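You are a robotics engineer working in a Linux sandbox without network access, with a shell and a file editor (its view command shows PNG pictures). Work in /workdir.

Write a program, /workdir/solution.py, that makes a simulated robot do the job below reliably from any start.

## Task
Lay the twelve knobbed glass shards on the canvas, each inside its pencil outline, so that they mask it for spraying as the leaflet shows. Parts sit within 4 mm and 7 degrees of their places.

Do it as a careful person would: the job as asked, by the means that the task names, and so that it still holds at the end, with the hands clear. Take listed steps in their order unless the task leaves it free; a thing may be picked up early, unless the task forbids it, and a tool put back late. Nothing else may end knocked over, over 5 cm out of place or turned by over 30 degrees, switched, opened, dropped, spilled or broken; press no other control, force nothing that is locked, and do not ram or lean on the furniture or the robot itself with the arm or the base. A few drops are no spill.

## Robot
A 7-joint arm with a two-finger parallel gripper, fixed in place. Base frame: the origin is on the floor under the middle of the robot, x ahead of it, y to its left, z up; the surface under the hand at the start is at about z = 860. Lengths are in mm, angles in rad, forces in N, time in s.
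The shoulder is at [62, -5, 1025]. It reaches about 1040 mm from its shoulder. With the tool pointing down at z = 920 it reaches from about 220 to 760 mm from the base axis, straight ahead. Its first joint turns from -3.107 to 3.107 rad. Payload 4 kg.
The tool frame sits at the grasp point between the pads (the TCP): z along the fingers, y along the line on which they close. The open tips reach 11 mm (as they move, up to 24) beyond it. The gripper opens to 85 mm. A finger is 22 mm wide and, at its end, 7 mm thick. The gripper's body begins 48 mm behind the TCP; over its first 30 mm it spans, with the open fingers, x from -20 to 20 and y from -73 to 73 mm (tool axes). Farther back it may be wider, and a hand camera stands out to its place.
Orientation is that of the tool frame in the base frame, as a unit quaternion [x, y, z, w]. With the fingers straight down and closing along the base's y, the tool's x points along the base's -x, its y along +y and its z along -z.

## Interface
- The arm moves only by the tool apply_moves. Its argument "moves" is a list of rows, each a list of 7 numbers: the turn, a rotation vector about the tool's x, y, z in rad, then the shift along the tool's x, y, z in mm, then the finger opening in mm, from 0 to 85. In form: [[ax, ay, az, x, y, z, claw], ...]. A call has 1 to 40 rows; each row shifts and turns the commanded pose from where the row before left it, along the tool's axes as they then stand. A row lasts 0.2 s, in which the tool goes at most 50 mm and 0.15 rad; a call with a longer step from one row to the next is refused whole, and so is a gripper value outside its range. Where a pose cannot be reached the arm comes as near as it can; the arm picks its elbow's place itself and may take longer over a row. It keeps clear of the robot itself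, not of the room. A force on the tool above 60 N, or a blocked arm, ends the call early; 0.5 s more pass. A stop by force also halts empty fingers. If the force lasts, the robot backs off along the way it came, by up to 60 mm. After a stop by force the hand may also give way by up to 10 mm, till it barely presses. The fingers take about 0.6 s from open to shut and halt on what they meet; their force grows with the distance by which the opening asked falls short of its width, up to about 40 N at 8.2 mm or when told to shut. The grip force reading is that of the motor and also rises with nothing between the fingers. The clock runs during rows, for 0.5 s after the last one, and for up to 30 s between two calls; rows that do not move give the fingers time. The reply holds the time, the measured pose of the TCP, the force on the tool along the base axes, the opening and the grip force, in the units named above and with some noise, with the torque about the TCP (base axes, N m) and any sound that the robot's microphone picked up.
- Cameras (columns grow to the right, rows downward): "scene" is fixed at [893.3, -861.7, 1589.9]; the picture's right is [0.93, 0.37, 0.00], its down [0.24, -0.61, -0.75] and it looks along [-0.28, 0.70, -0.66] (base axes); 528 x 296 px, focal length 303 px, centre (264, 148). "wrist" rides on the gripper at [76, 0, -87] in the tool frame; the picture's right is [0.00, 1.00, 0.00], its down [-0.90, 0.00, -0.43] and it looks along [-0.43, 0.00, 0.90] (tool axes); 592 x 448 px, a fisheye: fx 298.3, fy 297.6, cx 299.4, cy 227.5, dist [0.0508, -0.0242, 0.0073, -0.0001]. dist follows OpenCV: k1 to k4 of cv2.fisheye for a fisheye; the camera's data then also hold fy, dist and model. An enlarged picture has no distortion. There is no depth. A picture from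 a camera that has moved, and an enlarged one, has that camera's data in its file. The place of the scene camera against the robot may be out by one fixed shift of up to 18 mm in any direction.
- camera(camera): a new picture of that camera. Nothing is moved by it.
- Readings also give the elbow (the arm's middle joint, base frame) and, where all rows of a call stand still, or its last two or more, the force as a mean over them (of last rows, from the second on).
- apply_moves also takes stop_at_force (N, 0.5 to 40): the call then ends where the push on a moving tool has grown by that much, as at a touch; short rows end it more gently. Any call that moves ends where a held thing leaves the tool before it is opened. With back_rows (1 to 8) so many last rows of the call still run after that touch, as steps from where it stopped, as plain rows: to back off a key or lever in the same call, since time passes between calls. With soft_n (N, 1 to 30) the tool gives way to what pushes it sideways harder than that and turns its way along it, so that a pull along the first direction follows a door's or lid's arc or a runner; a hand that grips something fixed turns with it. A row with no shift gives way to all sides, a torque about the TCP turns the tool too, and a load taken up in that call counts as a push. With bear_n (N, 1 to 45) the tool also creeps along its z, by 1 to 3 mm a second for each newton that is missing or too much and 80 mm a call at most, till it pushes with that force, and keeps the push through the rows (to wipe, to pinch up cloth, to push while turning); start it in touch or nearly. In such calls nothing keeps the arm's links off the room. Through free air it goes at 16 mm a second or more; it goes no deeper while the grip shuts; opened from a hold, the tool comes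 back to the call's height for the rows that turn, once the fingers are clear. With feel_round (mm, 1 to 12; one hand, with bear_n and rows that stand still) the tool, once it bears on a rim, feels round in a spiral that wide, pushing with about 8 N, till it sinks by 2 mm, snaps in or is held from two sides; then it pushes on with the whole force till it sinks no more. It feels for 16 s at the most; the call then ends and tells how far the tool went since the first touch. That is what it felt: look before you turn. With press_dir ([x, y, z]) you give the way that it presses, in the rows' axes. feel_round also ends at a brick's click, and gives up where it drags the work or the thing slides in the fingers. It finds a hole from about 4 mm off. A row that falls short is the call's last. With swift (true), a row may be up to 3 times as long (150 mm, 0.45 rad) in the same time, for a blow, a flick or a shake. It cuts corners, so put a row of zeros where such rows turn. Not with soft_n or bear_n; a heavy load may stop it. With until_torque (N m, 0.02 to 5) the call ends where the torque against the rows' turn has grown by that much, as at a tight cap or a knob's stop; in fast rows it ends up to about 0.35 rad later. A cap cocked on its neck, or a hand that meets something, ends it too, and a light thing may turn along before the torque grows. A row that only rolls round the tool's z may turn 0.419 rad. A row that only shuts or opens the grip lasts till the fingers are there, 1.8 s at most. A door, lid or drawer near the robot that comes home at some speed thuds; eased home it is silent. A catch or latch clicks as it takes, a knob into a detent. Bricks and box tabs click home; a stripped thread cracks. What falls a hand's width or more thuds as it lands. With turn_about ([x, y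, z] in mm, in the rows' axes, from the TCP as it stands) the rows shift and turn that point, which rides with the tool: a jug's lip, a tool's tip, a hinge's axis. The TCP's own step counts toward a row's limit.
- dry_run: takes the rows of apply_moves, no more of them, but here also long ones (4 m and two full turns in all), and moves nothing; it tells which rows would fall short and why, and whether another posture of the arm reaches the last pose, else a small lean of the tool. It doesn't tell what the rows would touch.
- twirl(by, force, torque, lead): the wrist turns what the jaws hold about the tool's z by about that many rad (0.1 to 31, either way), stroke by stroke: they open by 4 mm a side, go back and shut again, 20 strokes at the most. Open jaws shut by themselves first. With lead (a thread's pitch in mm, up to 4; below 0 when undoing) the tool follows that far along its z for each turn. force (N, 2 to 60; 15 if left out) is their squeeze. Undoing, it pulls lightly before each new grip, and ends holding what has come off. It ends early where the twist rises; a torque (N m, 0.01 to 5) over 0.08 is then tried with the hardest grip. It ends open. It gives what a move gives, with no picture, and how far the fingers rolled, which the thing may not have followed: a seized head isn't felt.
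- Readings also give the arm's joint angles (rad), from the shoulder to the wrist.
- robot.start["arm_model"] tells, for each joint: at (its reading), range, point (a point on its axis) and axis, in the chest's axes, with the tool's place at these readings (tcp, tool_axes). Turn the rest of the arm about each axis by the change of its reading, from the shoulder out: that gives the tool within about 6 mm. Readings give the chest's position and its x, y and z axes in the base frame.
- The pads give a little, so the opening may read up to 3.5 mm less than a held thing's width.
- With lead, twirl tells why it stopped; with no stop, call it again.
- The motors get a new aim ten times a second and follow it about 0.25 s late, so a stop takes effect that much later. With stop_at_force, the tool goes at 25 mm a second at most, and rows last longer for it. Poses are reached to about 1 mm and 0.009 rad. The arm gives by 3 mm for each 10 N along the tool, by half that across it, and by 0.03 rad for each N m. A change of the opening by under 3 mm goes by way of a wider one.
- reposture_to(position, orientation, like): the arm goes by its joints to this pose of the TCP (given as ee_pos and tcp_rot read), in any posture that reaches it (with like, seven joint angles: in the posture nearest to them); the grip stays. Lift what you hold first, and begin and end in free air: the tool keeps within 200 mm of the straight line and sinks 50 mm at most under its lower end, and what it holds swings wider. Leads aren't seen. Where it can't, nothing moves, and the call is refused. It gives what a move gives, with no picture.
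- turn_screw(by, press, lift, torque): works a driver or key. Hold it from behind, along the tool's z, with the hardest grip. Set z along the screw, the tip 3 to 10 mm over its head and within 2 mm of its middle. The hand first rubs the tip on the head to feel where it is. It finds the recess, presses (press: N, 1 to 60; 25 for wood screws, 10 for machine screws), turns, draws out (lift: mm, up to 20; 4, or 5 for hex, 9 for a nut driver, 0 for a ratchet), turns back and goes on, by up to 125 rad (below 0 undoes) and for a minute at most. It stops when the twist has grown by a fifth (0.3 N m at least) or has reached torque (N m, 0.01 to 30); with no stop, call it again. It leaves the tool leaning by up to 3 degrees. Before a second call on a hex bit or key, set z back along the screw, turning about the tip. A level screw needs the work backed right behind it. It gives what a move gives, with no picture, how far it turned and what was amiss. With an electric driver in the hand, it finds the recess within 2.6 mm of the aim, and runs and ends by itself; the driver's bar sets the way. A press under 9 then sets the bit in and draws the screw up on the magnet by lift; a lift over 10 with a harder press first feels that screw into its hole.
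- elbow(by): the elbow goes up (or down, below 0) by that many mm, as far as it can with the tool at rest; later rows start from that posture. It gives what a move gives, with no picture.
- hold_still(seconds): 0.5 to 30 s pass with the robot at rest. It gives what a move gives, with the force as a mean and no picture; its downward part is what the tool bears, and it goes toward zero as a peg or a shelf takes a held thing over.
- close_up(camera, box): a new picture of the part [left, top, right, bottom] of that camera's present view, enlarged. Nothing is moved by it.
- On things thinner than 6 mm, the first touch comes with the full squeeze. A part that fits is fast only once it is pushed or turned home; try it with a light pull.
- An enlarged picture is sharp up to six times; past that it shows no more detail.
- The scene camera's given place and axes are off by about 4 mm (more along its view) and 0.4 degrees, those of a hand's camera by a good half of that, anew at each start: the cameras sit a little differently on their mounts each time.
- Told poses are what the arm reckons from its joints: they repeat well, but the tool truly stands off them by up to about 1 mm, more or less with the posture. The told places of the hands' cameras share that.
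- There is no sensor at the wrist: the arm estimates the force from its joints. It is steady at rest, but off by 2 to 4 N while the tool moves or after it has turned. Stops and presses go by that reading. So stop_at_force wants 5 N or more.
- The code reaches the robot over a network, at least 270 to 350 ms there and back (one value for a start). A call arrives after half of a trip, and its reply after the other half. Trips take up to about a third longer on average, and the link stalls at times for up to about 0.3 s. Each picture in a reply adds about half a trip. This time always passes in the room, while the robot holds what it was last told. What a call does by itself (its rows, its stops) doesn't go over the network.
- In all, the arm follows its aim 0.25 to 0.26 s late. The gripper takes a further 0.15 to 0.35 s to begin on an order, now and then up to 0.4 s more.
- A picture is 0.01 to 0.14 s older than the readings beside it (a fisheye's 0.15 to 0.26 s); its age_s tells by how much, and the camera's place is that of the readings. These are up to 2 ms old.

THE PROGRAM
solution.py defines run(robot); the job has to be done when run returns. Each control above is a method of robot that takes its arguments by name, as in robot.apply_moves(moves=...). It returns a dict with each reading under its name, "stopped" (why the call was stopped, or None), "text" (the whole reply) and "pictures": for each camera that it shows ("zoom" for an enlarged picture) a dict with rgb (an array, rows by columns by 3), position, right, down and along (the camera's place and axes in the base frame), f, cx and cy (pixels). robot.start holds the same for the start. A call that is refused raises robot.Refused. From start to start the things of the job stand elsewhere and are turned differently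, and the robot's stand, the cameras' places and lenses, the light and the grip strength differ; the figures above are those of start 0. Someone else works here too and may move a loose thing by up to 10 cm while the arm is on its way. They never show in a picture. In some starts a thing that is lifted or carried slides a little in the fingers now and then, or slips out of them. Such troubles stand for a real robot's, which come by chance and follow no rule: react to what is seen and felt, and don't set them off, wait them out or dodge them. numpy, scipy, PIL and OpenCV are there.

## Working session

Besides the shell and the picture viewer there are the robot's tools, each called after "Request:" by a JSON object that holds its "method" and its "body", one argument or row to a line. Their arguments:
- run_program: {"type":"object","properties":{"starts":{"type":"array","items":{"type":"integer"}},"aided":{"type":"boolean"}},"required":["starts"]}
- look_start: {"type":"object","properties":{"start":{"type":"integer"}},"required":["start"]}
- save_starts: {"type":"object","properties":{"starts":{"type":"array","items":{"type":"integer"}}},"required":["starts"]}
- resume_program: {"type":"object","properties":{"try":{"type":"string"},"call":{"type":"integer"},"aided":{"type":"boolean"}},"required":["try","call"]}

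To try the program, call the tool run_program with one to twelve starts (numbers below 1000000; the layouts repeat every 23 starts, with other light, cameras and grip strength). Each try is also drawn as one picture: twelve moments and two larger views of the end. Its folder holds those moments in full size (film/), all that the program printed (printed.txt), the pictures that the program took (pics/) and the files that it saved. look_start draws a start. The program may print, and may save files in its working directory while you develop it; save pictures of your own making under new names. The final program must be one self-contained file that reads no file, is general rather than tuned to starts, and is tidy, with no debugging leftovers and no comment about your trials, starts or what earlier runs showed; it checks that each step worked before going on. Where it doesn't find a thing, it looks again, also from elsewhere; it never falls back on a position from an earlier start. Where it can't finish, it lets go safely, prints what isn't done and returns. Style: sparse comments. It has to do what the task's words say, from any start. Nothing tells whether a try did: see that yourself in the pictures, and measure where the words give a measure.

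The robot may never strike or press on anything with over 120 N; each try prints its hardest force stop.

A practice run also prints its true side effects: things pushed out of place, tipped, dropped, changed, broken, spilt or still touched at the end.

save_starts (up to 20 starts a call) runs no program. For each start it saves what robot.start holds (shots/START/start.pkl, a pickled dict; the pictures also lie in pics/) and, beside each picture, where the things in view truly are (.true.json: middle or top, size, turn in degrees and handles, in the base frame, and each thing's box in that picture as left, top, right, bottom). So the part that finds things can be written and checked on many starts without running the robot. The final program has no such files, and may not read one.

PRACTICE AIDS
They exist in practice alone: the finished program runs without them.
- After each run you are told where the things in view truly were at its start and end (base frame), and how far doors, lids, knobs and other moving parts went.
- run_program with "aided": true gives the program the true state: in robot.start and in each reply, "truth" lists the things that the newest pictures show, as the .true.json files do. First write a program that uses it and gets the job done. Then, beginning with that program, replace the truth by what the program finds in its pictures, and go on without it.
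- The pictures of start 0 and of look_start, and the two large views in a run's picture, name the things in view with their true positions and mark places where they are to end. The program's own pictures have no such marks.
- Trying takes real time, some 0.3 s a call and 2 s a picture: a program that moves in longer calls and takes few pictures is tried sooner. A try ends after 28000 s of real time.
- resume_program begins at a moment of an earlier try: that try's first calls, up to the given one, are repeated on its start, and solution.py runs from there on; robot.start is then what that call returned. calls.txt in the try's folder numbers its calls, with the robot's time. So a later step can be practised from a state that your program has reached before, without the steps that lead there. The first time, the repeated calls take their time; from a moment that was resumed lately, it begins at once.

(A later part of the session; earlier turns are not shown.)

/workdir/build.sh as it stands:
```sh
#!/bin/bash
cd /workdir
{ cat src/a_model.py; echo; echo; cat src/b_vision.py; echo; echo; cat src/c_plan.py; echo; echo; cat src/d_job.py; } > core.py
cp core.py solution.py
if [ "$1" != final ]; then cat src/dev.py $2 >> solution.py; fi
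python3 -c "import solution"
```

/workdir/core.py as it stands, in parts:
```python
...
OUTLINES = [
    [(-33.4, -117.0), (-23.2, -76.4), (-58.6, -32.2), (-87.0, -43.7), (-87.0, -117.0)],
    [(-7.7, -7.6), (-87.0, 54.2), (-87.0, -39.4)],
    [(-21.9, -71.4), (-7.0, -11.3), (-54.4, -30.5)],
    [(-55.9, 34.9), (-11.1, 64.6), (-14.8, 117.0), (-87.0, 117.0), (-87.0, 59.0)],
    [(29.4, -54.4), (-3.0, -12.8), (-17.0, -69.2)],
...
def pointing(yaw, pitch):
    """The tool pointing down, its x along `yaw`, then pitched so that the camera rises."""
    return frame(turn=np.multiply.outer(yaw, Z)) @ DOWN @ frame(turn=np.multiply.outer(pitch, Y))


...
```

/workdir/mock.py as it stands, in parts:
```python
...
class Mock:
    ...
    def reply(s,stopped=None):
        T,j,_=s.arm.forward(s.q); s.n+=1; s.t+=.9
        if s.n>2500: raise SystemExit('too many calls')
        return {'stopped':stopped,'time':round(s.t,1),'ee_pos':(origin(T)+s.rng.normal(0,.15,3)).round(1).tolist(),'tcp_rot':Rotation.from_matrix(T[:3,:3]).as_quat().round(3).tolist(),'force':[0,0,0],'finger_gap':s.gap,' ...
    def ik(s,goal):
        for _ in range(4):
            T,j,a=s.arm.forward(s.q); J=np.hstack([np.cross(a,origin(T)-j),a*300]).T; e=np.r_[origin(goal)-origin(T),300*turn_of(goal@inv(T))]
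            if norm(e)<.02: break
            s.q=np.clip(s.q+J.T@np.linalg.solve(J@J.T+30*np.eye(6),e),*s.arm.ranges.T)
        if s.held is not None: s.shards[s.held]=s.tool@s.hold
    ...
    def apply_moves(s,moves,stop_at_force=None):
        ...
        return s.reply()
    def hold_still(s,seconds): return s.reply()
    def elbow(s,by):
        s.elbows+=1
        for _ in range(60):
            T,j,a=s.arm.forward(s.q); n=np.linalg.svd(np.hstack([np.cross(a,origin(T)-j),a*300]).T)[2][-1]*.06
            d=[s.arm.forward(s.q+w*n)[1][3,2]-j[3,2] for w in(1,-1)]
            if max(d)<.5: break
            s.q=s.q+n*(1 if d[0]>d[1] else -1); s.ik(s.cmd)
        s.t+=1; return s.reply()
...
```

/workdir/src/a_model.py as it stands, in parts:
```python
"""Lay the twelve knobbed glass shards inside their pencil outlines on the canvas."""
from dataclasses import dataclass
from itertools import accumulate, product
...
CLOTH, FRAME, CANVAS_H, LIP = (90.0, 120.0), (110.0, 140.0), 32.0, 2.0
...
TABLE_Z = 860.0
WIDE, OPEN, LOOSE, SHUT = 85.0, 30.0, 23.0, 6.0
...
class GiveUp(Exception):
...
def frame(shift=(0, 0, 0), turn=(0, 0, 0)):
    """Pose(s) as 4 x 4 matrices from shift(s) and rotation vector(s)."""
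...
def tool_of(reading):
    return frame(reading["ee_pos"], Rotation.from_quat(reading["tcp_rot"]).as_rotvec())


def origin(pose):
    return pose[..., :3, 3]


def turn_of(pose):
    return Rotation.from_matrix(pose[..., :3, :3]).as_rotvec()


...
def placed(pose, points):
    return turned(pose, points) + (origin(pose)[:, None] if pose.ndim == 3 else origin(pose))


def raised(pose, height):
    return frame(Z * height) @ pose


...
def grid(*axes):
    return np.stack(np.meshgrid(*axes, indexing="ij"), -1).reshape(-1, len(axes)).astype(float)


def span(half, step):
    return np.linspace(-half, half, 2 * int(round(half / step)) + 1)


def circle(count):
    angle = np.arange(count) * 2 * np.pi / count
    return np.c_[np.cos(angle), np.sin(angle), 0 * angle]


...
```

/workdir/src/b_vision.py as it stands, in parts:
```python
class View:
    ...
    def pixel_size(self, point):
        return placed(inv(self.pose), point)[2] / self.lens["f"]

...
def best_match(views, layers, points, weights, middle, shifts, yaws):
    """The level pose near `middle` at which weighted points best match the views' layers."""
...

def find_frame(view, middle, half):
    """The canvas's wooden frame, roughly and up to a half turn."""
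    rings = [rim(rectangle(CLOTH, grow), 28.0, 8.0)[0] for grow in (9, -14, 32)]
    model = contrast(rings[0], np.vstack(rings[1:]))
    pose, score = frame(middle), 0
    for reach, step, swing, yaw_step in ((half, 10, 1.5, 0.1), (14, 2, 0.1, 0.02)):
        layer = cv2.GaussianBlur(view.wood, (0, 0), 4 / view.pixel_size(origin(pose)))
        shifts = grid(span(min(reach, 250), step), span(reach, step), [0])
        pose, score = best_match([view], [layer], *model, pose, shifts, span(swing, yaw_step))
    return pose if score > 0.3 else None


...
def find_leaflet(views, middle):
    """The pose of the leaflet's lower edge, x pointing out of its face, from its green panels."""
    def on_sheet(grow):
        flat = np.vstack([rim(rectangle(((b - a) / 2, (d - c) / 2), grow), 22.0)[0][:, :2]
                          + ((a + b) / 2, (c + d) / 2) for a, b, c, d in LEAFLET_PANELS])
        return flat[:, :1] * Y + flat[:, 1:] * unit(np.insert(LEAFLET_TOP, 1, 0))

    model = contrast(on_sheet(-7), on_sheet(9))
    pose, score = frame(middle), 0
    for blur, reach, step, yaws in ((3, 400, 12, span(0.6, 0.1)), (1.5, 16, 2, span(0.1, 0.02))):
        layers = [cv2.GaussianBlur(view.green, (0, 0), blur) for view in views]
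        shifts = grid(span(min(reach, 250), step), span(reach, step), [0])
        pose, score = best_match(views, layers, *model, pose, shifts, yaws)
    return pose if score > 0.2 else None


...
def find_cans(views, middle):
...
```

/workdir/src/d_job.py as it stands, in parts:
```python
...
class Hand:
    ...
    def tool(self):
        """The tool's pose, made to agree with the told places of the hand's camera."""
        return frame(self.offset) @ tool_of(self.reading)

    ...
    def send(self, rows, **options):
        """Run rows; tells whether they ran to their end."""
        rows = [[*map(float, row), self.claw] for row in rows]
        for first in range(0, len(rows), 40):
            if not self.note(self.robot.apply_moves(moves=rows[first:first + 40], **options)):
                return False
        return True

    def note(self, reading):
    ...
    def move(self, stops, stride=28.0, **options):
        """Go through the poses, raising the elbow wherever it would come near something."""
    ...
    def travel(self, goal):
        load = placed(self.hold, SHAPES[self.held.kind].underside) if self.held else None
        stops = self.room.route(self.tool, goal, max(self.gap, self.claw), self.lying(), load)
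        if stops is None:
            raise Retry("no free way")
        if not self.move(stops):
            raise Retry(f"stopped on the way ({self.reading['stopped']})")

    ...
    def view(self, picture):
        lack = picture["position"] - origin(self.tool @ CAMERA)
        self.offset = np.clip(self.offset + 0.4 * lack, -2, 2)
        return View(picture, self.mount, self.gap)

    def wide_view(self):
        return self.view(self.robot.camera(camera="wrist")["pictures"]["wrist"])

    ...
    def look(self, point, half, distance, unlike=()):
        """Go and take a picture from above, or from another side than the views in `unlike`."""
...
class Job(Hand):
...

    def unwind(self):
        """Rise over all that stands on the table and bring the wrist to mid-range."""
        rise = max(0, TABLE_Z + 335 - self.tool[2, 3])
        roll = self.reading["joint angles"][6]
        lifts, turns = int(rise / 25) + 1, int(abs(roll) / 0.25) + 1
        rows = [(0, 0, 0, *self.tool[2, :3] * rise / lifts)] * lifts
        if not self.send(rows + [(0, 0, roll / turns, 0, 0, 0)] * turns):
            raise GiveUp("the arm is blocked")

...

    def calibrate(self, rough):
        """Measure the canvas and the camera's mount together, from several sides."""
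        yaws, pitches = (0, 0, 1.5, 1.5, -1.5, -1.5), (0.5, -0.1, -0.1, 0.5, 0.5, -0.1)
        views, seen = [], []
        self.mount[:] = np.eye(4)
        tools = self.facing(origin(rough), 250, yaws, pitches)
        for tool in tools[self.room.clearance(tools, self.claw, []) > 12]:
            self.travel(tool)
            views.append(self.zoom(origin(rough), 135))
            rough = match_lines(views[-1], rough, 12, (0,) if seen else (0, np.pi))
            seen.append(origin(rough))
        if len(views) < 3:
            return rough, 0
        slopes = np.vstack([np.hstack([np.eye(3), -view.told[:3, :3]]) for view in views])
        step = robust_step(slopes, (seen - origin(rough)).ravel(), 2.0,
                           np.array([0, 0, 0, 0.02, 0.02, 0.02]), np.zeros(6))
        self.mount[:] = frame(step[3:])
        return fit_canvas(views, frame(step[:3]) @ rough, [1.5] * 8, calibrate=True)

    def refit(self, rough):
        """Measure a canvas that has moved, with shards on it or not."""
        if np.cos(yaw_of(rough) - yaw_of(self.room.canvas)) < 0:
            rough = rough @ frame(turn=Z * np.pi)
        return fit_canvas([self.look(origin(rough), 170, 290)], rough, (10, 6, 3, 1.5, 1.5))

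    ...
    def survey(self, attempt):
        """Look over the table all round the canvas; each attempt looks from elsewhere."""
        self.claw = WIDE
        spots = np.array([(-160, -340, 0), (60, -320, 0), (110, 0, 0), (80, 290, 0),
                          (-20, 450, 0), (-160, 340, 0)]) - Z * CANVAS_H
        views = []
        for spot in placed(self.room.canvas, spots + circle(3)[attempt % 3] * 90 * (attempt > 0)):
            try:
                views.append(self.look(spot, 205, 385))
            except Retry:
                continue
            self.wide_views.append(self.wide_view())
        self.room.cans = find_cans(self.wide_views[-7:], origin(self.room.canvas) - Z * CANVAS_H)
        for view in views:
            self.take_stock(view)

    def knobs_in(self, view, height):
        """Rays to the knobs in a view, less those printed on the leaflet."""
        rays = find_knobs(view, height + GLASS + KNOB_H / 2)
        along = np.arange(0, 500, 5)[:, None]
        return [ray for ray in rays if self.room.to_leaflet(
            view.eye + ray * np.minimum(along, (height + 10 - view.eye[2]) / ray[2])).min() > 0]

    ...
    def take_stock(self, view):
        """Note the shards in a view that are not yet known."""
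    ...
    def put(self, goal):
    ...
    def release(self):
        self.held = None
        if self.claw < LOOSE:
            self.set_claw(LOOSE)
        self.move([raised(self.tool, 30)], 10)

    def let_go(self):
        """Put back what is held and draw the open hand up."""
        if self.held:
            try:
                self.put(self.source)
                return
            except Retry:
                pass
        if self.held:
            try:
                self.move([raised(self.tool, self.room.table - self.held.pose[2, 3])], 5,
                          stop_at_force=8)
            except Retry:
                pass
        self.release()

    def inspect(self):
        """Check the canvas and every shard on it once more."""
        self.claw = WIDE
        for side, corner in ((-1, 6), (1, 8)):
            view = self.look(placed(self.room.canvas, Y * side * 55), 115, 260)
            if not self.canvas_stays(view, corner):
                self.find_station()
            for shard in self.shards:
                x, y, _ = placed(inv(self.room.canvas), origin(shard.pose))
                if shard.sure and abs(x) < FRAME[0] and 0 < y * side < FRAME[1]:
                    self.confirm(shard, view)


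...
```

View /workdir/v/a.png

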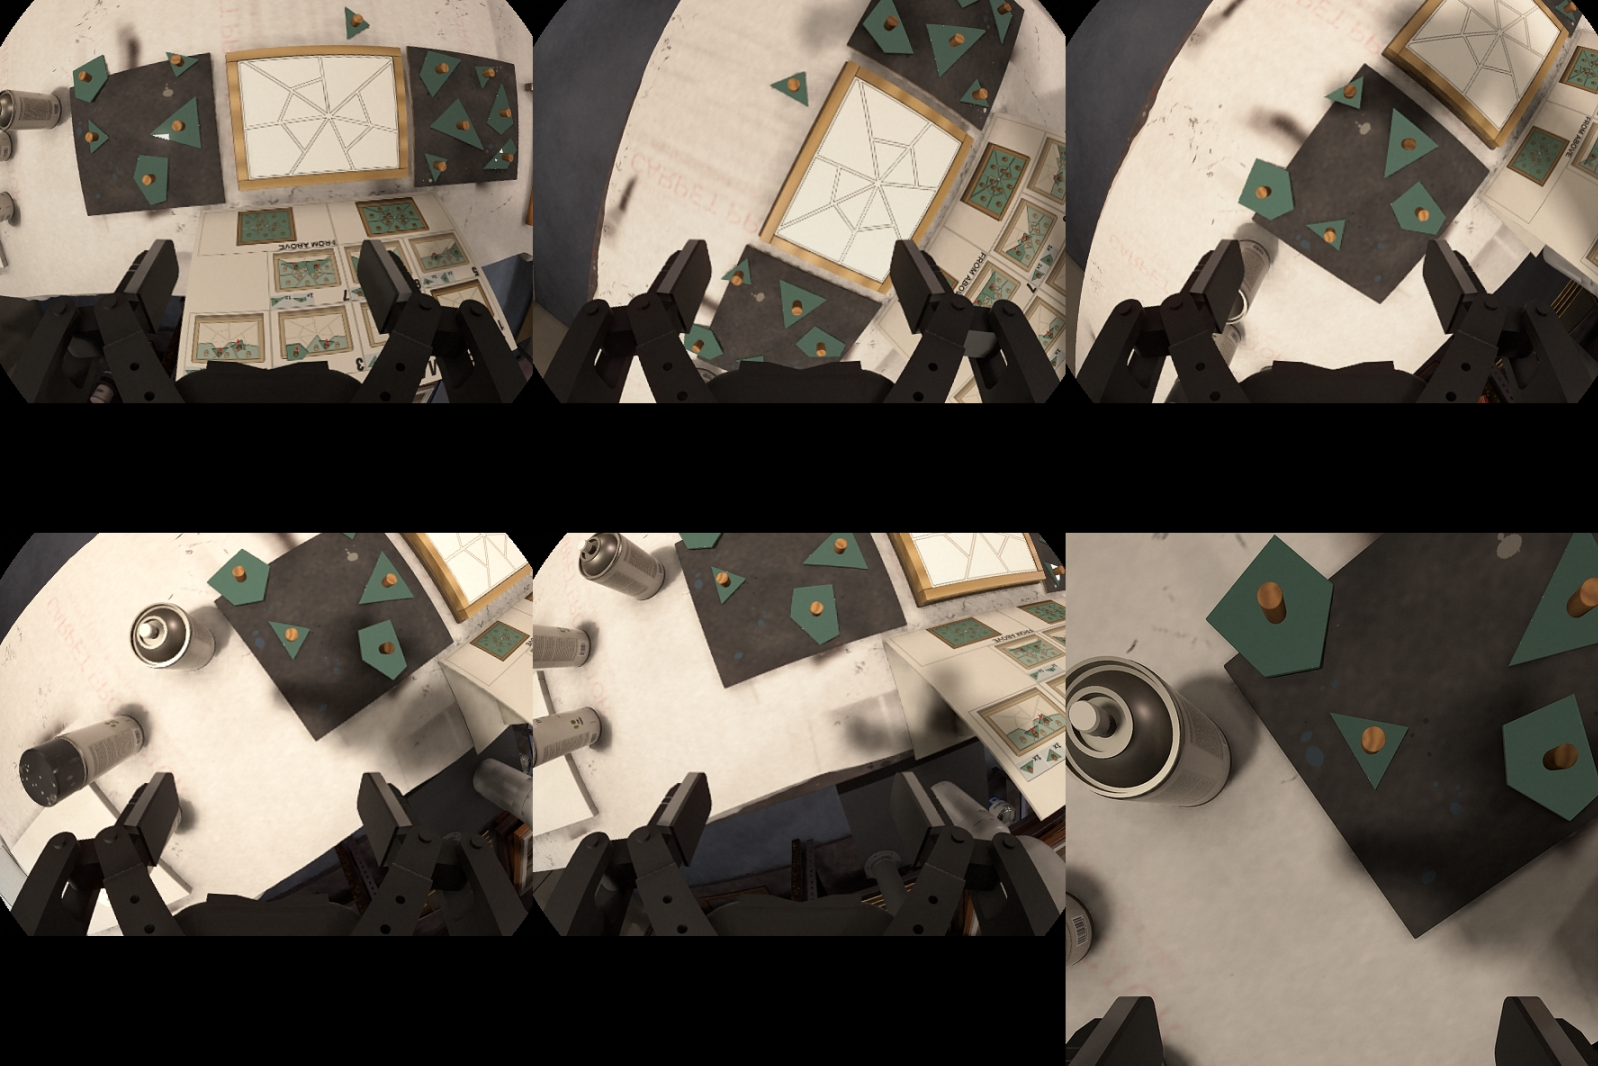

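```bash
cd /workdir && python3 - <<'E'
p='src/d_job.py'; s=open(p).read()
a=s.index("    def unwind(self):"); b=s.index("    def calibrate(")
s=s[:a]+'''    def lookout(self, bearing, radius=400):
        """A tool pose over all that stands on the table, with the camera facing outwards."""
        turn = frame((*self.room.shoulder[:2], TABLE_Z), Z * bearing)
        return turn @ frame((radius, 0, 330)) @ pointing(0, 0.5)

    def unwind(self):
        """Rise clear of the table and take a posture with every joint near mid-range."""
        rise = max(0, TABLE_Z + 350 - self.tool[2, 3])
        lifts = int(rise / 25) + 1
        if not self.send([(0, 0, 0, *self.tool[2, :3] * rise / lifts)] * lifts):
            raise GiveUp("the arm is blocked")
        bearing = float(self.room.bearing(origin(self.tool)))
        for radius in (400, 340, 460):
            goal = raised(self.lookout(bearing, radius), 20)
            with suppress(self.robot.Refused):
                if self.note(self.robot.reposture_to(
                        position=origin(goal).tolist(), like=[bearing, 0, 0, 1.5, 0, 1.2, 0],
                        orientation=Rotation.from_rotvec(turn_of(goal)).as_quat().tolist())):
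                    return
        raise GiveUp("the arm cannot take its working posture")

    def find_station(self):
        """Find the canvas, the leaflet and the cans from high up."""
        room = self.room
        self.claw = WIDE
        for radius in (400, 480, 330):
            views = []
            for bearing in (1.05, 0.7, 0.3, -0.75, -0.2):
                self.travel(self.lookout(bearing, radius))
                views.append(self.wide_view())
            middle = np.append(room.shoulder[:2], room.table) + X * 450
            room.leaflet = find_leaflet(views, middle)
            rough = find_frame(views, middle + Z * CANVAS_H)
            if rough is None or room.leaflet is None:
                continue
            room.cans = find_cans(views, middle)
            canvas, support = self.calibrate(rough) if room.canvas is None else self.refit(rough)
            if support > 0.6:
                room.canvas, room.table = canvas, canvas[2, 3] - CANVAS_H
                room.leaflet = find_leaflet(views, np.append(middle[:2], room.table))
                return
        raise GiveUp("the canvas and its leaflet were not found")

'''+s[b:]
a=s.index("        views = []\n        for spot in placed"); b=s.index("    def knobs_in(")
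s=s[:a]+'''        for spot in placed(self.room.canvas, spots + circle(3)[attempt % 3] * 90 * (attempt > 0)):
            with suppress(Retry):
                self.take_stock(self.look(spot, 205, 385))

'''+s[b:]
a=s.index("    def let_go(self):"); b=s.index("    def inspect(")
s=s[:a]+'''    def let_go(self):
        """Put back what is held and draw the open hand up."""
        with suppress(Retry):
            if self.held:
                return self.put(self.source)
        with suppress(Retry):
            if self.held:
                self.held.sure = False
                self.move([raised(self.tool, self.room.table - self.held.pose[2, 3])], 5,
                          stop_at_force=8)
        with suppress(Retry):
            self.release()

'''+s[b:]
open(p,'w').write(s)
p='src/a_model.py'; s=open(p).read()
s=s.replace("from dataclasses","from contextlib import suppress\nfrom dataclasses")
open(p,'w').write(s)
p='src/b_vision.py'; s=open(p).read()
s=s.replace("def find_frame(view, middle, half):","def find_frame(views, middle):")
s=s.replace('''    for reach, step, swing, yaw_step in ((half, 10, 1.5, 0.1), (14, 2, 0.1, 0.02)):
        layer = cv2.GaussianBlur(view.wood, (0, 0), 4 / view.pixel_size(origin(pose)))
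        shifts = grid(span(min(reach, 250), step), span(reach, step), [0])
        pose, score = best_match([view], [layer], *model, pose, shifts, span(swing, yaw_step))
    return pose if score > 0.3 else None
''','''    layers = [cv2.GaussianBlur(view.wood, (0, 0), 3) for view in views]
    for reach, step, yaws in ((380, 10, span(1.5, 0.1)), (14, 2, span(0.1, 0.02))):
        shifts = grid(span(min(reach, 200), step), span(reach, step), [0])
        pose, score = best_match(views, layers, *model, pose, shifts, yaws)
    return pose if score > 0.15 else None
''').replace("return pose if score > 0.2 else None","return pose if score > 0.08 else None")
open(p,'w').write(s)
p='mock.py'; s=open(p).read()
s=s.replace("    def hold_still(","""    def reposture_to(s,position,orientation,like):
        s.q=np.array(like,float); s.cmd=tool_of({'ee_pos':position,'tcp_rot':orientation}); s.ik(s.cmd); s.ik(s.cmd); return s.reply()
    def hold_still(""")
open(p,'w').write(s)
E
./build.sh dev; (python3 mock.py 0 0 22 11 & python3 mock.py 0 0 16 17; wait); grep -hE "find_(cans|leaf|frame)" mk/{22,11}/dev.txt | sed -E 's/\.[0-9]+//g'; head -12 mk/22/dev.txt | cut -c1-160
```

```text
16 OK err 0.9 calls 294 pics 107 picks 12 elb 5 least (10, 199) touch@56 touch@82 touch@140 touch@182 52s |  
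22 OK err 1.3 calls 306 pics 114 picks 13 elb 3 least (23, 161)  53s |  
11 OK err 1.1 calls 301 pics 108 picks 12 elb 7 least (24, 237) touch@120 touch@182 touch@267 44s |  
17 OK err 1.5 calls 303 pics 110 picks 12 elb 6 least (21, 85)  46s |  
[12] find_leaflet pics [0, 1, 2, 3, 4] [ 426 -125  860. ] tilt 0 yaw 0 2s
[12] find_frame pics [0, 1, 2, 3, 4] [ 564 -128.   892. ] tilt 0 yaw 0 6s
[12] find_cans pics [0, 1, 2, 3, 4] [[478, 576, 860], [597, 496, 860], [649, 376, 860]] 2s
[25] find_leaflet pics [0, 1, 2, 3, 4] [ 426 -125  860. ] tilt 0 yaw 0 2s
[12] find_leaflet pics [0, 1, 2, 3, 4] [428 -80 860. ] tilt 0 yaw 0 1s
[12] find_frame pics [0, 1, 2, 3, 4] [571 -80.  892. ] tilt 0 yaw 0 4s
[12] find_cans pics [0, 1, 2, 3, 4] [[653, 428, 860], [482, 624, 860], [601, 548, 860]] 2s
[25] find_leaflet pics [0, 1, 2, 3, 4] [426 -80 860. ] tilt 0 yaw 0 2s
[0] > do
[1]    apply_moves 1 t 1.1 [374.6, -42.6, 1210.3] F [0, 0, 0] gap 85.0  j [-2.2, -0.45, -1.26, 1.28, -0.46, 1.97, -2.37]  
[2]    reposture_to 0 t 2.0 [456.2, -53.9, 1209.9] F [0, 0, 0] gap 85.0  j [-0.14, -0.14, -0.0, 1.58, -0.0, 1.2, 0.0]  
[2] > find_station
[3]    apply_moves 17 t 6.3 [258.9, 347.5, 1190.3] F [0, 0, 0] gap 85.0  j [0.33, -0.16, -0.57, 1.64, -0.17, 1.15, 0.16]  
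[5]    apply_moves 6 t 8.8 [367.7, 257.2, 1190.8] F [0, 0, 0] gap 85.0  j [0.18, -0.15, -0.4, 1.63, -0.12, 1.15, 0.13]  
[7]    apply_moves 7 t 11.5 [441.5, 118.5, 1190.2] F [0, 0, 0] gap 85.0  j [0.02, -0.16, -0.22, 1.66, -0.07, 1.12, 0.07]  
[9]    apply_moves 16 t 16.0 [353.8, -274.0, 1192.9] F [0, 0, 0] gap 85.0  j [-0.42, -0.16, 0.27, 1.65, 0.08, 1.15, -0.06]  
[11]    apply_moves 9 t 19.1 [451.1, -80.7, 1189.6] F [0, 0, 0] gap 85.0  j [-0.18, -0.15, 0.01, 1.66, 0.01, 1.13, -0.0]  
[12] find_leaflet pics [0, 1, 2, 3, 4] [ 426.8 -125.3  860. ] tilt 0.0 yaw 0.0 2.2s
[12] find_frame pics [0, 1, 2, 3, 4] [ 564.1 -128.   892. ] tilt 0.0 yaw 0.0 6.1s
[12] find_cans pics [0, 1, 2, 3, 4] [[478.2818181818182, 576.0, 860.0], [597.6, 496.0, 860.0], [649.3045454545454, 376.0, 860.0]] 2.8s
```

Request:
{"method": "run_program", "body": {
  "starts": [45,34,35]
}}

```text
start 45: the program ran to its end; ended at 660 s after 365 calls; force stops 0; side effects: none; picture: runs/008_start45/film.png
truly, at the start (base frame, mm): knobbed shard middle [524.0, -389.0, 878.0], turned 34.0 degrees; knobbed shard middle [576.0, -523.0, 878.0], turned 58.0 degrees; knobbed shard middle [653.0, -352.0, 878.0], turned 45.0 degrees; knobbed shard middle [476.0, -515.0, 878.0], turned 127.0 degrees; knobbed shard middle [695.0, -472.0, 876.0], turned 111.0 degrees; knobbed shard middle [480.0, -338.0, 878.0], turned 38.0 degrees; knobbed shard middle [685.0, 248.0, 878.0], turned -178.0 degrees; knobbed shard middle [487.0, 162.0, 878.0], turned 167.0 degrees; knobbed shard middle [721.0, 91.0, 872.0], turned -107.0 degrees; knobbed shard middle [553.0, 297.0, 878.0], turned 165.0 degrees; knobbed shard middle [345.0, 202.0, 872.0], turned 110.0 degrees; knobbed shard middle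 [467.0, 314.0, 878.0], turned 153.0 degrees; shard mask leaflet middle [330.0, -130.0, 993.0], turned 90.0 degrees; penciled canvas middle [565.0, -130.0, 877.0], turned 90.0 degrees
truly, at the end (base frame, mm): knobbed shard middle [609.0, -190.0, 904.0], turned 91.0 degrees; knobbed shard middle [603.0, -47.0, 904.0], turned 90.0 degrees; knobbed shard middle [591.0, -217.0, 904.0], turned 90.0 degrees; knobbed shard middle [629.0, -78.0, 904.0], turned 90.0 degrees; knobbed shard middle [578.0, -99.0, 904.0], turned 91.0 degrees; knobbed shard middle [570.0, -171.0, 904.0], turned 89.0 degrees; knobbed shard middle [517.0, -54.0, 904.0], turned 90.0 degrees; knobbed shard middle [510.0, -205.0, 904.0], turned 91.0 degrees; knobbed shard middle [518.0, -122.0, 904.0], turned 90.0 degrees; knobbed shard middle [535.0, -101.0, 904.0], turned 90.0 degrees; knobbed shard middle [534.0, -171.0, 904.0], turned 90.0 degrees; knobbed shard middle [591.0, -111.0, 904.0], turned 89.0 degrees; penciled canvas middle [565.0, -130.0, 877.0], turned 90.0 degrees; shard mask leaflet middle [330.0, -130.0, 993.0], turned 90.0 degrees; shard board middle [560.0, 175.0, 863.0], turned 90.0 degrees; shard board middle [560.0, -435.0, 863.0], turned 90.0 degrees
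truly, parts that move: spray nozzle slides from 0 (shut) to 3 (open) mm: -0 at the start, -0 to -0 on the way, -0 at the end
All twelve shards lie inside their outlines.

start 34: the program ran to its end; ended at 574 s after 309 calls; force stops 0; side effects: none; picture: runs/008_start34/film.png
truly, at the start (base frame, mm): knobbed shard middle [524.0, -339.0, 878.0], turned 34.0 degrees; knobbed shard middle [576.0, -473.0, 878.0], turned 58.0 degrees; knobbed shard middle [653.0, -302.0, 878.0], turned 45.0 degrees; knobbed shard middle [476.0, -465.0, 878.0], turned 127.0 degrees; knobbed shard middle [656.0, -419.0, 878.0], turned 135.0 degrees; knobbed shard middle [479.0, -288.0, 878.0], turned 38.0 degrees; knobbed shard middle [519.0, 134.0, 878.0], turned -27.0 degrees; knobbed shard middle [341.0, 234.0, 872.0], turned 96.0 degrees; knobbed shard middle [748.0, -2.0, 872.0], turned 119.0 degrees; knobbed shard middle [484.0, 304.0, 878.0], turned -89.0 degrees; knobbed shard middle [706.0, 157.0, 875.0], turned -27.0 degrees; knobbed shard middle [653.0, 330.0, 878.0], turned 90.0 degrees; shard board middle [560.0, 225.0, 863.0], turned 90.0 degrees; spray nozzle middle [653.0, 428.0, 1008.0], slid to -0.0 (shut 0.0, open 3.0); shard mask leaflet middle [330.0, -80.0, 993.0], turned 90.0 degrees; webbing spray can middle [653.0, 428.0, 929.0], turned 127.0 degrees
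truly, at the end (base frame, mm): knobbed shard middle [609.0, -139.0, 904.0], turned 90.0 degrees; knobbed shard middle [603.0, 2.0, 904.0], turned 90.0 degrees; knobbed shard middle [589.0, -168.0, 904.0], turned 90.0 degrees; knobbed shard middle [630.0, -28.0, 904.0], turned 90.0 degrees; knobbed shard middle [578.0, -49.0, 904.0], turned 90.0 degrees; knobbed shard middle [572.0, -121.0, 904.0], turned 89.0 degrees; knobbed shard middle [516.0, -3.0, 904.0], turned 90.0 degrees; knobbed shard middle [510.0, -154.0, 904.0], turned 91.0 degrees; knobbed shard middle [518.0, -72.0, 904.0], turned 90.0 degrees; knobbed shard middle [536.0, -52.0, 904.0], turned 90.0 degrees; knobbed shard middle [535.0, -121.0, 904.0], turned 91.0 degrees; knobbed shard middle [591.0, -62.0, 904.0], turned 90.0 degrees; penciled canvas middle [565.0, -80.0, 877.0], turned 90.0 degrees; shard mask leaflet middle [330.0, -80.0, 993.0], turned 90.0 degrees; shard board middle [560.0, 225.0, 863.0], turned 90.0 degrees; shard board middle [560.0, -385.0, 863.0], turned 90.0 degrees
truly, parts that move: spray nozzle slides from 0 (shut) to 3 (open) mm: -0 at the start, -0 to -0 on the way, -0 at the end
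All twelve shards lie inside their outlines.

start 35: the program ran to its end; ended at 714 s after 408 calls; force stops 0; side effects: none; picture: runs/008_start35/film.png
truly, at the start (base frame, mm): knobbed shard middle [565.0, -370.0, 878.0], turned 175.0 degrees; knobbed shard middle [576.0, -523.0, 878.0], turned 58.0 degrees; knobbed shard middle [707.0, -365.0, 876.0], turned -119.0 degrees; knobbed shard middle [476.0, -515.0, 878.0], turned 127.0 degrees; knobbed shard middle [693.0, -472.0, 877.0], turned -8.0 degrees; knobbed shard middle [364.0, -484.0, 872.0], turned -147.0 degrees; knobbed shard middle [643.0, 255.0, 878.0], turned 149.0 degrees; knobbed shard middle [355.0, 163.0, 872.0], turned 177.0 degrees; knobbed shard middle [597.0, 121.0, 878.0], turned -134.0 degrees; knobbed shard middle [525.0, 255.0, 878.0], turned 48.0 degrees; knobbed shard middle [468.0, 68.0, 878.0], turned 165.0 degrees; knobbed shard middle [464.0, 249.0, 878.0], turned 111.0 degrees; shard mask leaflet middle [330.0, -130.0, 993.0], turned 90.0 degrees; penciled canvas middle [565.0, -130.0, 877.0], turned 90.0 degrees; shard board middle [560.0, -435.0, 863.0], turned 90.0 degrees
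truly, at the end (base frame, mm): knobbed shard middle [608.0, -188.0, 904.0], turned 89.0 degrees; knobbed shard middle [603.0, -48.0, 904.0], turned 91.0 degrees; knobbed shard middle [591.0, -217.0, 904.0], turned 91.0 degrees; knobbed shard middle [630.0, -79.0, 904.0], turned 90.0 degrees; knobbed shard middle [579.0, -98.0, 904.0], turned 89.0 degrees; knobbed shard middle [571.0, -170.0, 904.0], turned 90.0 degrees; knobbed shard middle [516.0, -53.0, 904.0], turned 90.0 degrees; knobbed shard middle [510.0, -203.0, 904.0], turned 90.0 degrees; knobbed shard middle [519.0, -122.0, 904.0], turned 91.0 degrees; knobbed shard middle [535.0, -101.0, 904.0], turned 90.0 degrees; knobbed shard middle [534.0, -170.0, 904.0], turned 90.0 degrees; knobbed shard middle [591.0, -111.0, 904.0], turned 90.0 degrees; penciled canvas middle [565.0, -130.0, 877.0], turned 90.0 degrees; shard mask leaflet middle [330.0, -130.0, 993.0], turned 90.0 degrees; shard board middle [560.0, 175.0, 863.0], turned 90.0 degrees; shard board middle [560.0, -435.0, 863.0], turned 90.0 degrees
truly, parts that move: spray nozzle slides from 0 (shut) to 3 (open) mm: -0 at the start, -0 to -0 on the way, -0 at the end
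Not laid (numbered in the leaflet's order): [12]
```

```bash
cd /workdir && cat > brief.sh <<'E'
#!/bin/bash
# short story of a run
for d in "$@"; do echo "== $d"; grep -E "RETRY|STOP|> (find_station|survey|parking|inspect|let_go|pick)|END|Error|reach|sound|hear" $d/dev.txt | sed -E 's/> pick kind ([0-9]+).*/p\1/; s/apply_moves.*STOP/STOP/; s/ +elbow.*out of reach.*/e/; s/apply_moves.*\[\(/(/; s/> //; s/\] +/]/' | cut -c1-170 | tr '\n' ' '; echo; echo -n "least arm: "; grep -oE "arm -?[0-9]+" $d/dev.txt | cut -d' ' -f2 | sort -n | head -1; done
E
chmod +x brief.sh; ./brief.sh runs/008*; python3 -c "
from core import *
for k in [11,8,6,10,7,4,3,0,1,5,2,9]:
    o=np.array(OUTLINES[k]); print(k,((o.max(0)+o.min(0))/2+(565,-130)).round(1),end=' ')
"; echo; grep -hE "find_(cans|leaf|frame)|fit_canvas pics \[[0-9]+, " runs/008*/dev.txt | sed -E 's/(\.[0-9]{2})[0-9]+/\1/g' | cut -c1-170
```

```text
== runs/008_start34
[2]find_station [25]survey 0 [41]p0 [60]p1 [79]p2 [98]p3 [117]p4 [136]p5 [155]p6 [157]e [160]e [162]e [164]e [167]e [169]e [184]p7 [203]p8 [205]e [208]e [210]e [212]e [215]e [217]e [219]e [221]e [235]p9 [237]e [239]e [241]e [244]e [261]e [263]p10 [264]e [266]e [285]e [287]p11 [288]e [290]e [305]inspect [309]END [(0, 1.2), (1, 1.6), (2, 0.7), (3, 1.3), (4, 0.4), (5, 0.7), (6, 0.2), (7, 0.7), (8, 0.5), (9, 0.5), (10, 0.3), (11, 1.6)] 
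least arm: 20
== runs/008_start35
[2]find_station [25]survey 0 [41]p0 [60]p1 [82]p2 [107]p3 [126]p4 [145]p5 [155]STOP stopped in row 7: the force on the tool changed by as much as was asked; the commanded pose now lies on the row's line, as far along as the tool got  [159]STOP stopped in row 8: the force on the tool changed by as much as was asked; the commanded pose now lies on the row's line, as far along as the tool got  [163]STOP stopped in row 7: the force on the tool changed by as much as was asked; the commanded pose now lies on the row's line, as far along as the tool got  [171]p5 [190]parking kind 6 [ 715.6 -361.1  867.2] tilt 5.0 yaw 151.0 [192]p6 [209]p6 [231]e [233]e [235]parking kind 7 [ 697.5 -466.8  869.3] tilt 8.9 yaw -98.4 [237]p7 [254]p7 [273]p8 [292]p9 [311]p10 [333]p11 [348]inspect [354]inspect [362]inspect [368]inspect [374]inspect [380]inspect [386]inspect [392]inspect [398]inspect [404]inspect [408]END [(0, 1.1), (1, 0.9), (2, 490.2), (3, 0.6), (4, 0.7), (5, 1.6), (6, 1.4), (7, 1.2), (8, 1.0), (9, 1.1), (10, 1.3), (11, 2.8)] 
least arm: 27
== runs/008_start45
[2]find_station [25]survey 0 [34]e [36]e [44]p0 [63]p1 [82]p2 [92]STOP stopped in row 6: the force on the tool changed by as much as was asked; the commanded pose now lies on the row's line, as far along as the tool got  [100]p2 [110]STOP stopped in row 2: the force on the tool changed by as much as was asked; the commanded pose now lies on the row's line, as far along as the tool got  [114]STOP stopped in row 8: the force on the tool changed by as much as was asked; the commanded pose now lies on the row's line, as far along as the tool got  [124]p2 [143]p3 [162]p4 [181]p5 [191]STOP stopped in row 5: the force on the tool changed by as much as was asked; the commanded pose now lies on the row's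 line, as far along as the tool got  [195]STOP stopped in row 8: the force on the tool changed by as much as was asked; the commanded pose now lies on the row's line, as far along as the tool got  [203]p5 [228]p6 [247]parking kind 7 [ 686.6 -470.3  869.5] tilt 18.8 yaw 22.6 [249]p7 [256]e [260]e [270]p7 [289]p8 [308]p9 [327]p10 [346]p11 [361]inspect [365]END [(0, 1.1), (1, 1.2), (2, 0.7), (3, 0.4), (4, 1.4), (5, 0.9), (6, 1.4), (7, 0.6), (8, 2.0), (9, 0.9), (10, 1.1), (11, 0.4)] 
least arm: 22
11 [ 608.4 -190.4] 8 [603.2 -48.3] 6 [ 589.8 -217.4] 10 [629.2 -78.6] 7 [578.2 -99.2] 4 [ 571.2 -171. ] 3 [516. -54.] 0 [ 509.9 -204.6] 1 [ 517.6 -122.6] 5 [ 535.5 -101.8] 2 [ 534.3 -171.4] 9 [ 590.8 -111.6] 
[12] find_leaflet pics [0, 1, 2, 3, 4] [428.7 -80.8 860. ] tilt 0.0 yaw 0.0 2.3s
[12] find_frame pics [0, 1, 2, 3, 4] [566. -80. 892.] tilt 0.0 yaw 1.1 6.0s
[12] find_cans pics [0, 1, 2, 3, 4] [[653.18, 428.0, 860.0], [478.18, 632.0, 860.0]] 2.5s
[25] fit_canvas pics [5, 6, 7, 8, 9, 10] [566.1 -79.5 891.6] tilt 0.1 yaw 0.1 s=1.00 mount [-0.  -1.1 -0.5] [ 0.5 -2.  -0. ] 0.4s
[25] find_leaflet pics [0, 1, 2, 3, 4] [430.7 -80.8 859.6] tilt 0.0 yaw 0.0 1.7s
[12] find_leaflet pics [0, 1, 2, 3, 4] [639. 202. 860.] tilt 0.0 yaw -12.6 2.4s
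[12] find_frame pics [0, 1, 2, 3, 4] [ 568.  -128.1  892. ] tilt 0.0 yaw 0.0 5.5s
[12] find_cans pics [0, 1, 2, 3, 4] [[653.18, 379.9, 860.0], [617.38, 551.9, 860.0], [482.15, 591.9, 860.0]] 2.3s
[25] fit_canvas pics [5, 6, 7, 8, 9, 10] [ 566.  -129.   892.1] tilt 0.1 yaw -0.2 s=0.99 mount [-0.4  1.2  2.6] [-0.2 -0.2  0.4] 0.5s
[25] find_leaflet pics [0, 1, 2, 3, 4] [ 432.7 -127.4  860.1] tilt 0.0 yaw 0.0 1.9s
[12] find_leaflet pics [0, 1, 2, 3, 4] [ 430.7 -131.3  860. ] tilt 0.0 yaw 0.0 2.4s
[12] find_frame pics [0, 1, 2, 3, 4] [ 566. -132.  892.] tilt 0.0 yaw 0.0 5.7s
[12] find_cans pics [0, 1, 2, 3, 4] [[653.18, 376.0, 860.0], [617.38, 548.0, 860.0], [482.15, 584.0, 860.0]] 2.3s
[25] fit_canvas pics [5, 6, 7, 8, 9, 10] [ 565.1 -130.3  892.3] tilt 0.1 yaw -0.0 s=1.00 mount [-1.3  1.3  3.6] [-0.4 -1.3 -1.9] 0.6s
[25] find_leaflet pics [0, 1, 2, 3, 4] [ 430.7 -129.3  860.3] tilt 0.0 yaw 0.0 2.2s
```

View /workdir/runs/008_start35/film.png

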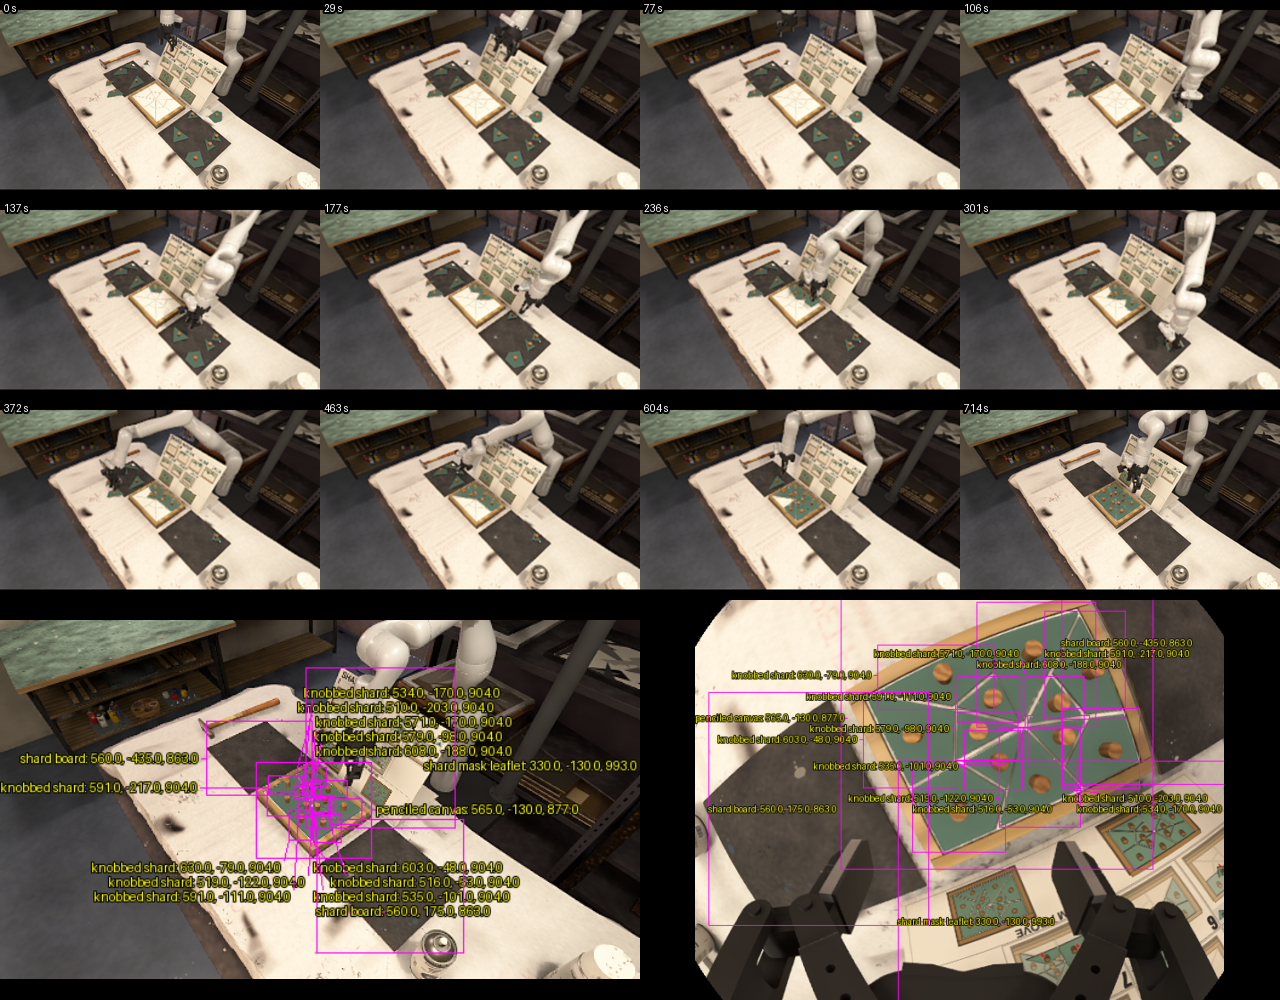

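```bash
cd /workdir && cat > seg.sh <<'E'
#!/bin/bash
awk -v a=$2 -v b=$3 '{n=substr($1,2)+0} n>=a&&n<=b' runs/$1*/dev.txt | sed -E 's/ +apply_moves/ mv/; s/ t [0-9.]+//; s/STOP stopped in (row [0-9]+).*/STOP \1/; s/ [0-9.]+s$//; s/ mount.*//; s/\[\(.out of reach[^,]*,[^,]*,/OOR/' | if [ -z "$4" ]; then sed -E 's/ arm .* j \[[^]]*\]//'; else cat; fi | cut -c1-190
E
chmod +x seg.sh; ./seg.sh 008_start45 82 124; echo; ./seg.sh 008_start35 145 171 | grep -v "^.[0-9]*. mv"
```

```text
[82] identify pics [31, 32] [(2, 0.76, '[346.8 205.3 863.9] tilt 0.5 yaw 19.8'), (9, 0.57, '')]
[82] > plan kind 2 [346.8 205.3 863.9] tilt 0.5 yaw 19.8
[82] plan -> pitch 0.00 goal [ 537.3 -168.1  896.3] tilt 0.1 yaw -0.0
[82] > pick kind 2 [346.8 205.3 863.9] tilt 0.5 yaw 19.8
[83] mv 7 [346.0, 207.5, 919.5] F [1.7, -1.4, -1.6] gap 30.0  
[84] fit_shard pics [33] kind 2 [346.6 205.2 863.9] tilt 0.8 yaw 19.8 s=0.80 moved 0.2
[85] mv 7 [347.2, 205.6, 890.2] F [0.1, 0.8, 0.1] gap 30.0  
[86] mv 2 [347.3, 205.7, 890.7] F [0.1, 0.2, 1.7] gap 16.5  
[87] mv 5 [346.7, 205.5, 932.6] F [0.6, 2.0, -0.4] gap 16.5  
[87] > put
[88] mv 25 [538.6, -167.2, 960.5] F [-0.3, 0.5, 0.3] gap 16.5  
[89] fit_shard pics [34] kind 2 [ 537.7 -168.   933.6] tilt 0.1 yaw -0.0 s=0.34 moved 0.1
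[89] identify pics [34] [(2, 0.4, '[ 534.6 -170.3  934.1] tilt 15.0 yaw -119.1')]
[90] mv 29 [539.3, -160.5, 929.9] F [-0.3, 1.0, 3.8] gap 16.5  
[91] fit_shard pics [35] kind 2 [ 535.1 -168.2  903.8] tilt 0.1 yaw -0.5 s=0.61 moved 2.3
[92] mv 7 [540.8, -161.3, 929.0] F [-0.2, 1.6, 0.5] gap 16.5 STOP row 6
[93]    hold_still 0 [541.2, -161.3, 929.2] F [0.2, 0.3, 0.1] gap 16.5  
[94] fit_shard pics [36] kind 2 [ 537.6 -168.8  902.9] tilt 0.8 yaw -0.2 s=0.60 moved 0.8
[95] mv 2 [541.8, -160.9, 929.1] F [0.8, 0.9, -0.5] gap 22.8  
[96] mv 5 [541.6, -161.3, 959.3] F [0.3, 0.5, -0.8] gap 22.8  
[96] > examine kind 2 [ 537.6 -168.8  902.9] tilt 0.8 yaw -0.2
[97] mv 17 [505.0, -205.4, 1000.1] F [-0.5, -1.0, -1.3] gap 30.0  
[98] fit_shard pics [37] kind 2 [ 539.5 -166.3  902.7] tilt 2.4 yaw -8.3 s=0.38 moved 3.2
[98] fit_canvas pics [37] [ 565.3 -130.2  892.3] tilt 0.1 yaw 0.0 s=1.00
[98] > advance 2
[98] > examine kind 2 [ 539.5 -166.3  902.7] tilt 2.4 yaw -8.3
[99] mv 2 [507.0, -202.7, 1001.2] F [-0.5, -0.6, -1.3] gap 30.0  
[100] fit_shard pics [38] kind 2 [ 539.5 -166.2  902.7] tilt 5.0 yaw -8.3 s=0.41 moved 0.1
[100] > plan kind 2 [ 539.5 -166.2  902.7] tilt 5.0 yaw -8.3
[100] plan -> pitch 0.00 goal [ 537.3 -168.1  896.3] tilt 0.1 yaw -0.0
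[100] > pick kind 2 [ 539.5 -166.2  902.7] tilt 5.0 yaw -8.3
[101] mv 17 [538.4, -160.7, 958.0] F [-0.9, 0.2, -0.6] gap 30.0  
[102] fit_shard pics [39] kind 2 [ 541.9 -166.7  902.7] tilt 6.6 yaw -6.3 s=0.46 moved 2.5
[103] mv 8 [542.4, -162.7, 929.2] F [0.8, 0.3, -1.3] gap 30.0  
[104] mv 2 [542.5, -162.7, 929.7] F [0.2, -0.2, -0.6] gap 16.8  
[105] mv 4 [542.8, -162.9, 961.4] F [0.2, -0.5, -2.4] gap 16.8  
[105] > put
[106] mv 4 [537.5, -167.3, 960.0] F [0.1, 0.1, -1.1] gap 16.8  
[107] fit_shard pics [40] kind 2 [ 538.2 -175.6  933.1] tilt 0.4 yaw 2.6 s=0.32 moved 7.9
[107] identify pics [40] [(2, 0.42, '[ 536.3 -166.8  932.4] tilt 15.1 yaw -130.8')]
[108] mv 31 [533.4, -171.1, 932.7] F [-0.3, 0.0, 8.0] gap 16.8  
[109] fit_shard pics [41] kind 2 [ 534.6 -169.5  905.3] tilt 2.1 yaw 1.6 s=0.60 moved 4.1
[110] mv 7 [532.9, -170.4, 932.5] F [0.9, 0.8, 2.8] gap 16.8 STOP row 2
[111]    hold_still 0 [531.4, -171.0, 932.4] F [1.8, -1.1, 6.9] gap 16.5  
[112] fit_shard pics [42] kind 2 [ 533.3 -169.4  905.4] tilt 1.2 yaw -0.4 s=0.60 moved 1.4
[113] mv 2 [531.2, -170.7, 936.8] F [1.6, -0.6, 0.8] gap 16.5  
[114] mv 10 [535.2, -170.3, 931.0] F [-0.8, 0.2, 0.1] gap 16.5 STOP row 8
[115]    hold_still 0 [535.1, -170.0, 931.0] F [-0.4, 0.3, -0.2] gap 16.5  
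[116] fit_shard pics [43] kind 2 [ 537.7 -167.7  903.9] tilt 0.2 yaw -1.8 s=0.61 moved 0.6
[117] mv 2 [535.1, -170.1, 931.0] F [-0.3, 0.4, 0.0] gap 23.1  
[118] mv 5 [534.9, -170.2, 961.5] F [-0.7, -0.7, -0.1] gap 23.1  
[118] > examine kind 2 [ 537.7 -167.7  903.9] tilt 0.2 yaw -1.8
[119] mv 14 [505.9, -203.9, 1001.8] F [0.3, -0.7, -1.9] gap 30.0  
[120] fit_shard pics [44] kind 2 [ 541.4 -166.4  903.7] tilt 2.6 yaw 5.2 s=0.24 moved 3.9
[121] mv 12 [525.6, -171.1, 1014.4] F [-0.5, -1.2, -2.8] gap 30.0  
[122] identify pics [44, 45] [(2, 0.75, '[ 541.4 -165.5  896.7] tilt 0.2 yaw -101.3'), (4, 0.49, '')]
[122] fit_canvas pics [45] [ 565.  -130.3  892.3] tilt 0.1 yaw -0.0 s=1.00
[122] > advance 2
[122] > examine kind 2 [ 541.4 -165.5  896.7] tilt 0.2 yaw -101.3
[123] mv 8 [491.2, -162.7, 995.0] F [0.0, -1.7, -2.0] gap 30.0  
[124] fit_shard pics [46] kind 2 [ 541.6 -165.5  896.7] tilt 0.5 yaw -101.4 s=0.78 moved 0.2
[124] > plan kind 2 [ 541.6 -165.5  896.7] tilt 0.5 yaw -101.4
[124] plan -> pitch 0.00 goal [ 537.3 -168.1  896.3] tilt 0.1 yaw -0.0
[124] > pick kind 2 [ 541.6 -165.5  896.7] tilt 0.5 yaw -101.4

[145] identify pics [55, 56] [(5, 0.76, '[531.  252.6 870.1] tilt 0.1 yaw -42.1'), (2, 0.46, '')]
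[145] > plan kind 5 [531.  252.6 870.1] tilt 0.1 yaw -42.1
[145] plan -> pitch 0.00 goal [542.9 -99.3 896.1] tilt 0.1 yaw -0.2
[145] > pick kind 5 [531.  252.6 870.1] tilt 0.1 yaw -42.1
[147] fit_shard pics [57] kind 5 [530.7 252.6 870. ] tilt 0.6 yaw -42.0 s=0.75 moved 0.2
[150] > put
[152] fit_shard pics [58] kind 5 [ 542.1 -100.3  929.9] tilt 0.5 yaw -0.7 s=0.38 moved 0.5
[152] identify pics [58] [(5, 0.44, '[541.9 -99.3 929.5] tilt 14.3 yaw -6.9')]
[154] fit_shard pics [59] kind 5 [543.4 -98.1 903.3] tilt 1.2 yaw 0.7 s=0.64 moved 0.8
[156]    hold_still 0 [542.2, -94.9, 927.3] F [-0.5, -0.5, -0.1] gap 16.3  
[157] fit_shard pics [60] kind 5 [ 543.1 -100.5  901. ] tilt 1.3 yaw 1.0 s=0.70 moved 0.7
[160]    hold_still 0 [542.5, -94.0, 926.3] F [0.8, 0.7, 0.3] gap 16.3  
[161] fit_shard pics [61] kind 5 [543.1 -98.9 900. ] tilt 1.5 yaw 1.2 s=0.69 moved 0.4
[164]    hold_still 0 [543.3, -94.7, 926.2] F [-1.1, 0.1, 0.7] gap 16.3  
[165] fit_shard pics [62] kind 5 [544.7 -97.9 900.3] tilt 1.5 yaw 0.1 s=0.68 moved 1.8
[167] > examine kind 5 [544.7 -97.9 900.3] tilt 1.5 yaw 0.1
[169] fit_shard pics [63] kind 5 [545.  -99.4 900.3] tilt 1.5 yaw 5.2 s=0.59 moved 1.5
[169] fit_canvas pics [63] [ 565.8 -129.4  892.1] tilt 0.1 yaw -0.2 s=1.00
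[169] > advance 5
[169] > examine kind 5 [545.  -99.4 900.3] tilt 1.5 yaw 5.2
[171] fit_shard pics [64] kind 5 [544.9 -99.6 900.3] tilt 1.7 yaw 5.1 s=0.61 moved 0.2
[171] > plan kind 5 [544.9 -99.6 900.3] tilt 1.7 yaw 5.1
[171] plan -> pitch 0.00 goal [542.9 -99.3 896.1] tilt 0.1 yaw -0.2
[171] > pick kind 5 [544.9 -99.6 900.3] tilt 1.7 yaw 5.1
```

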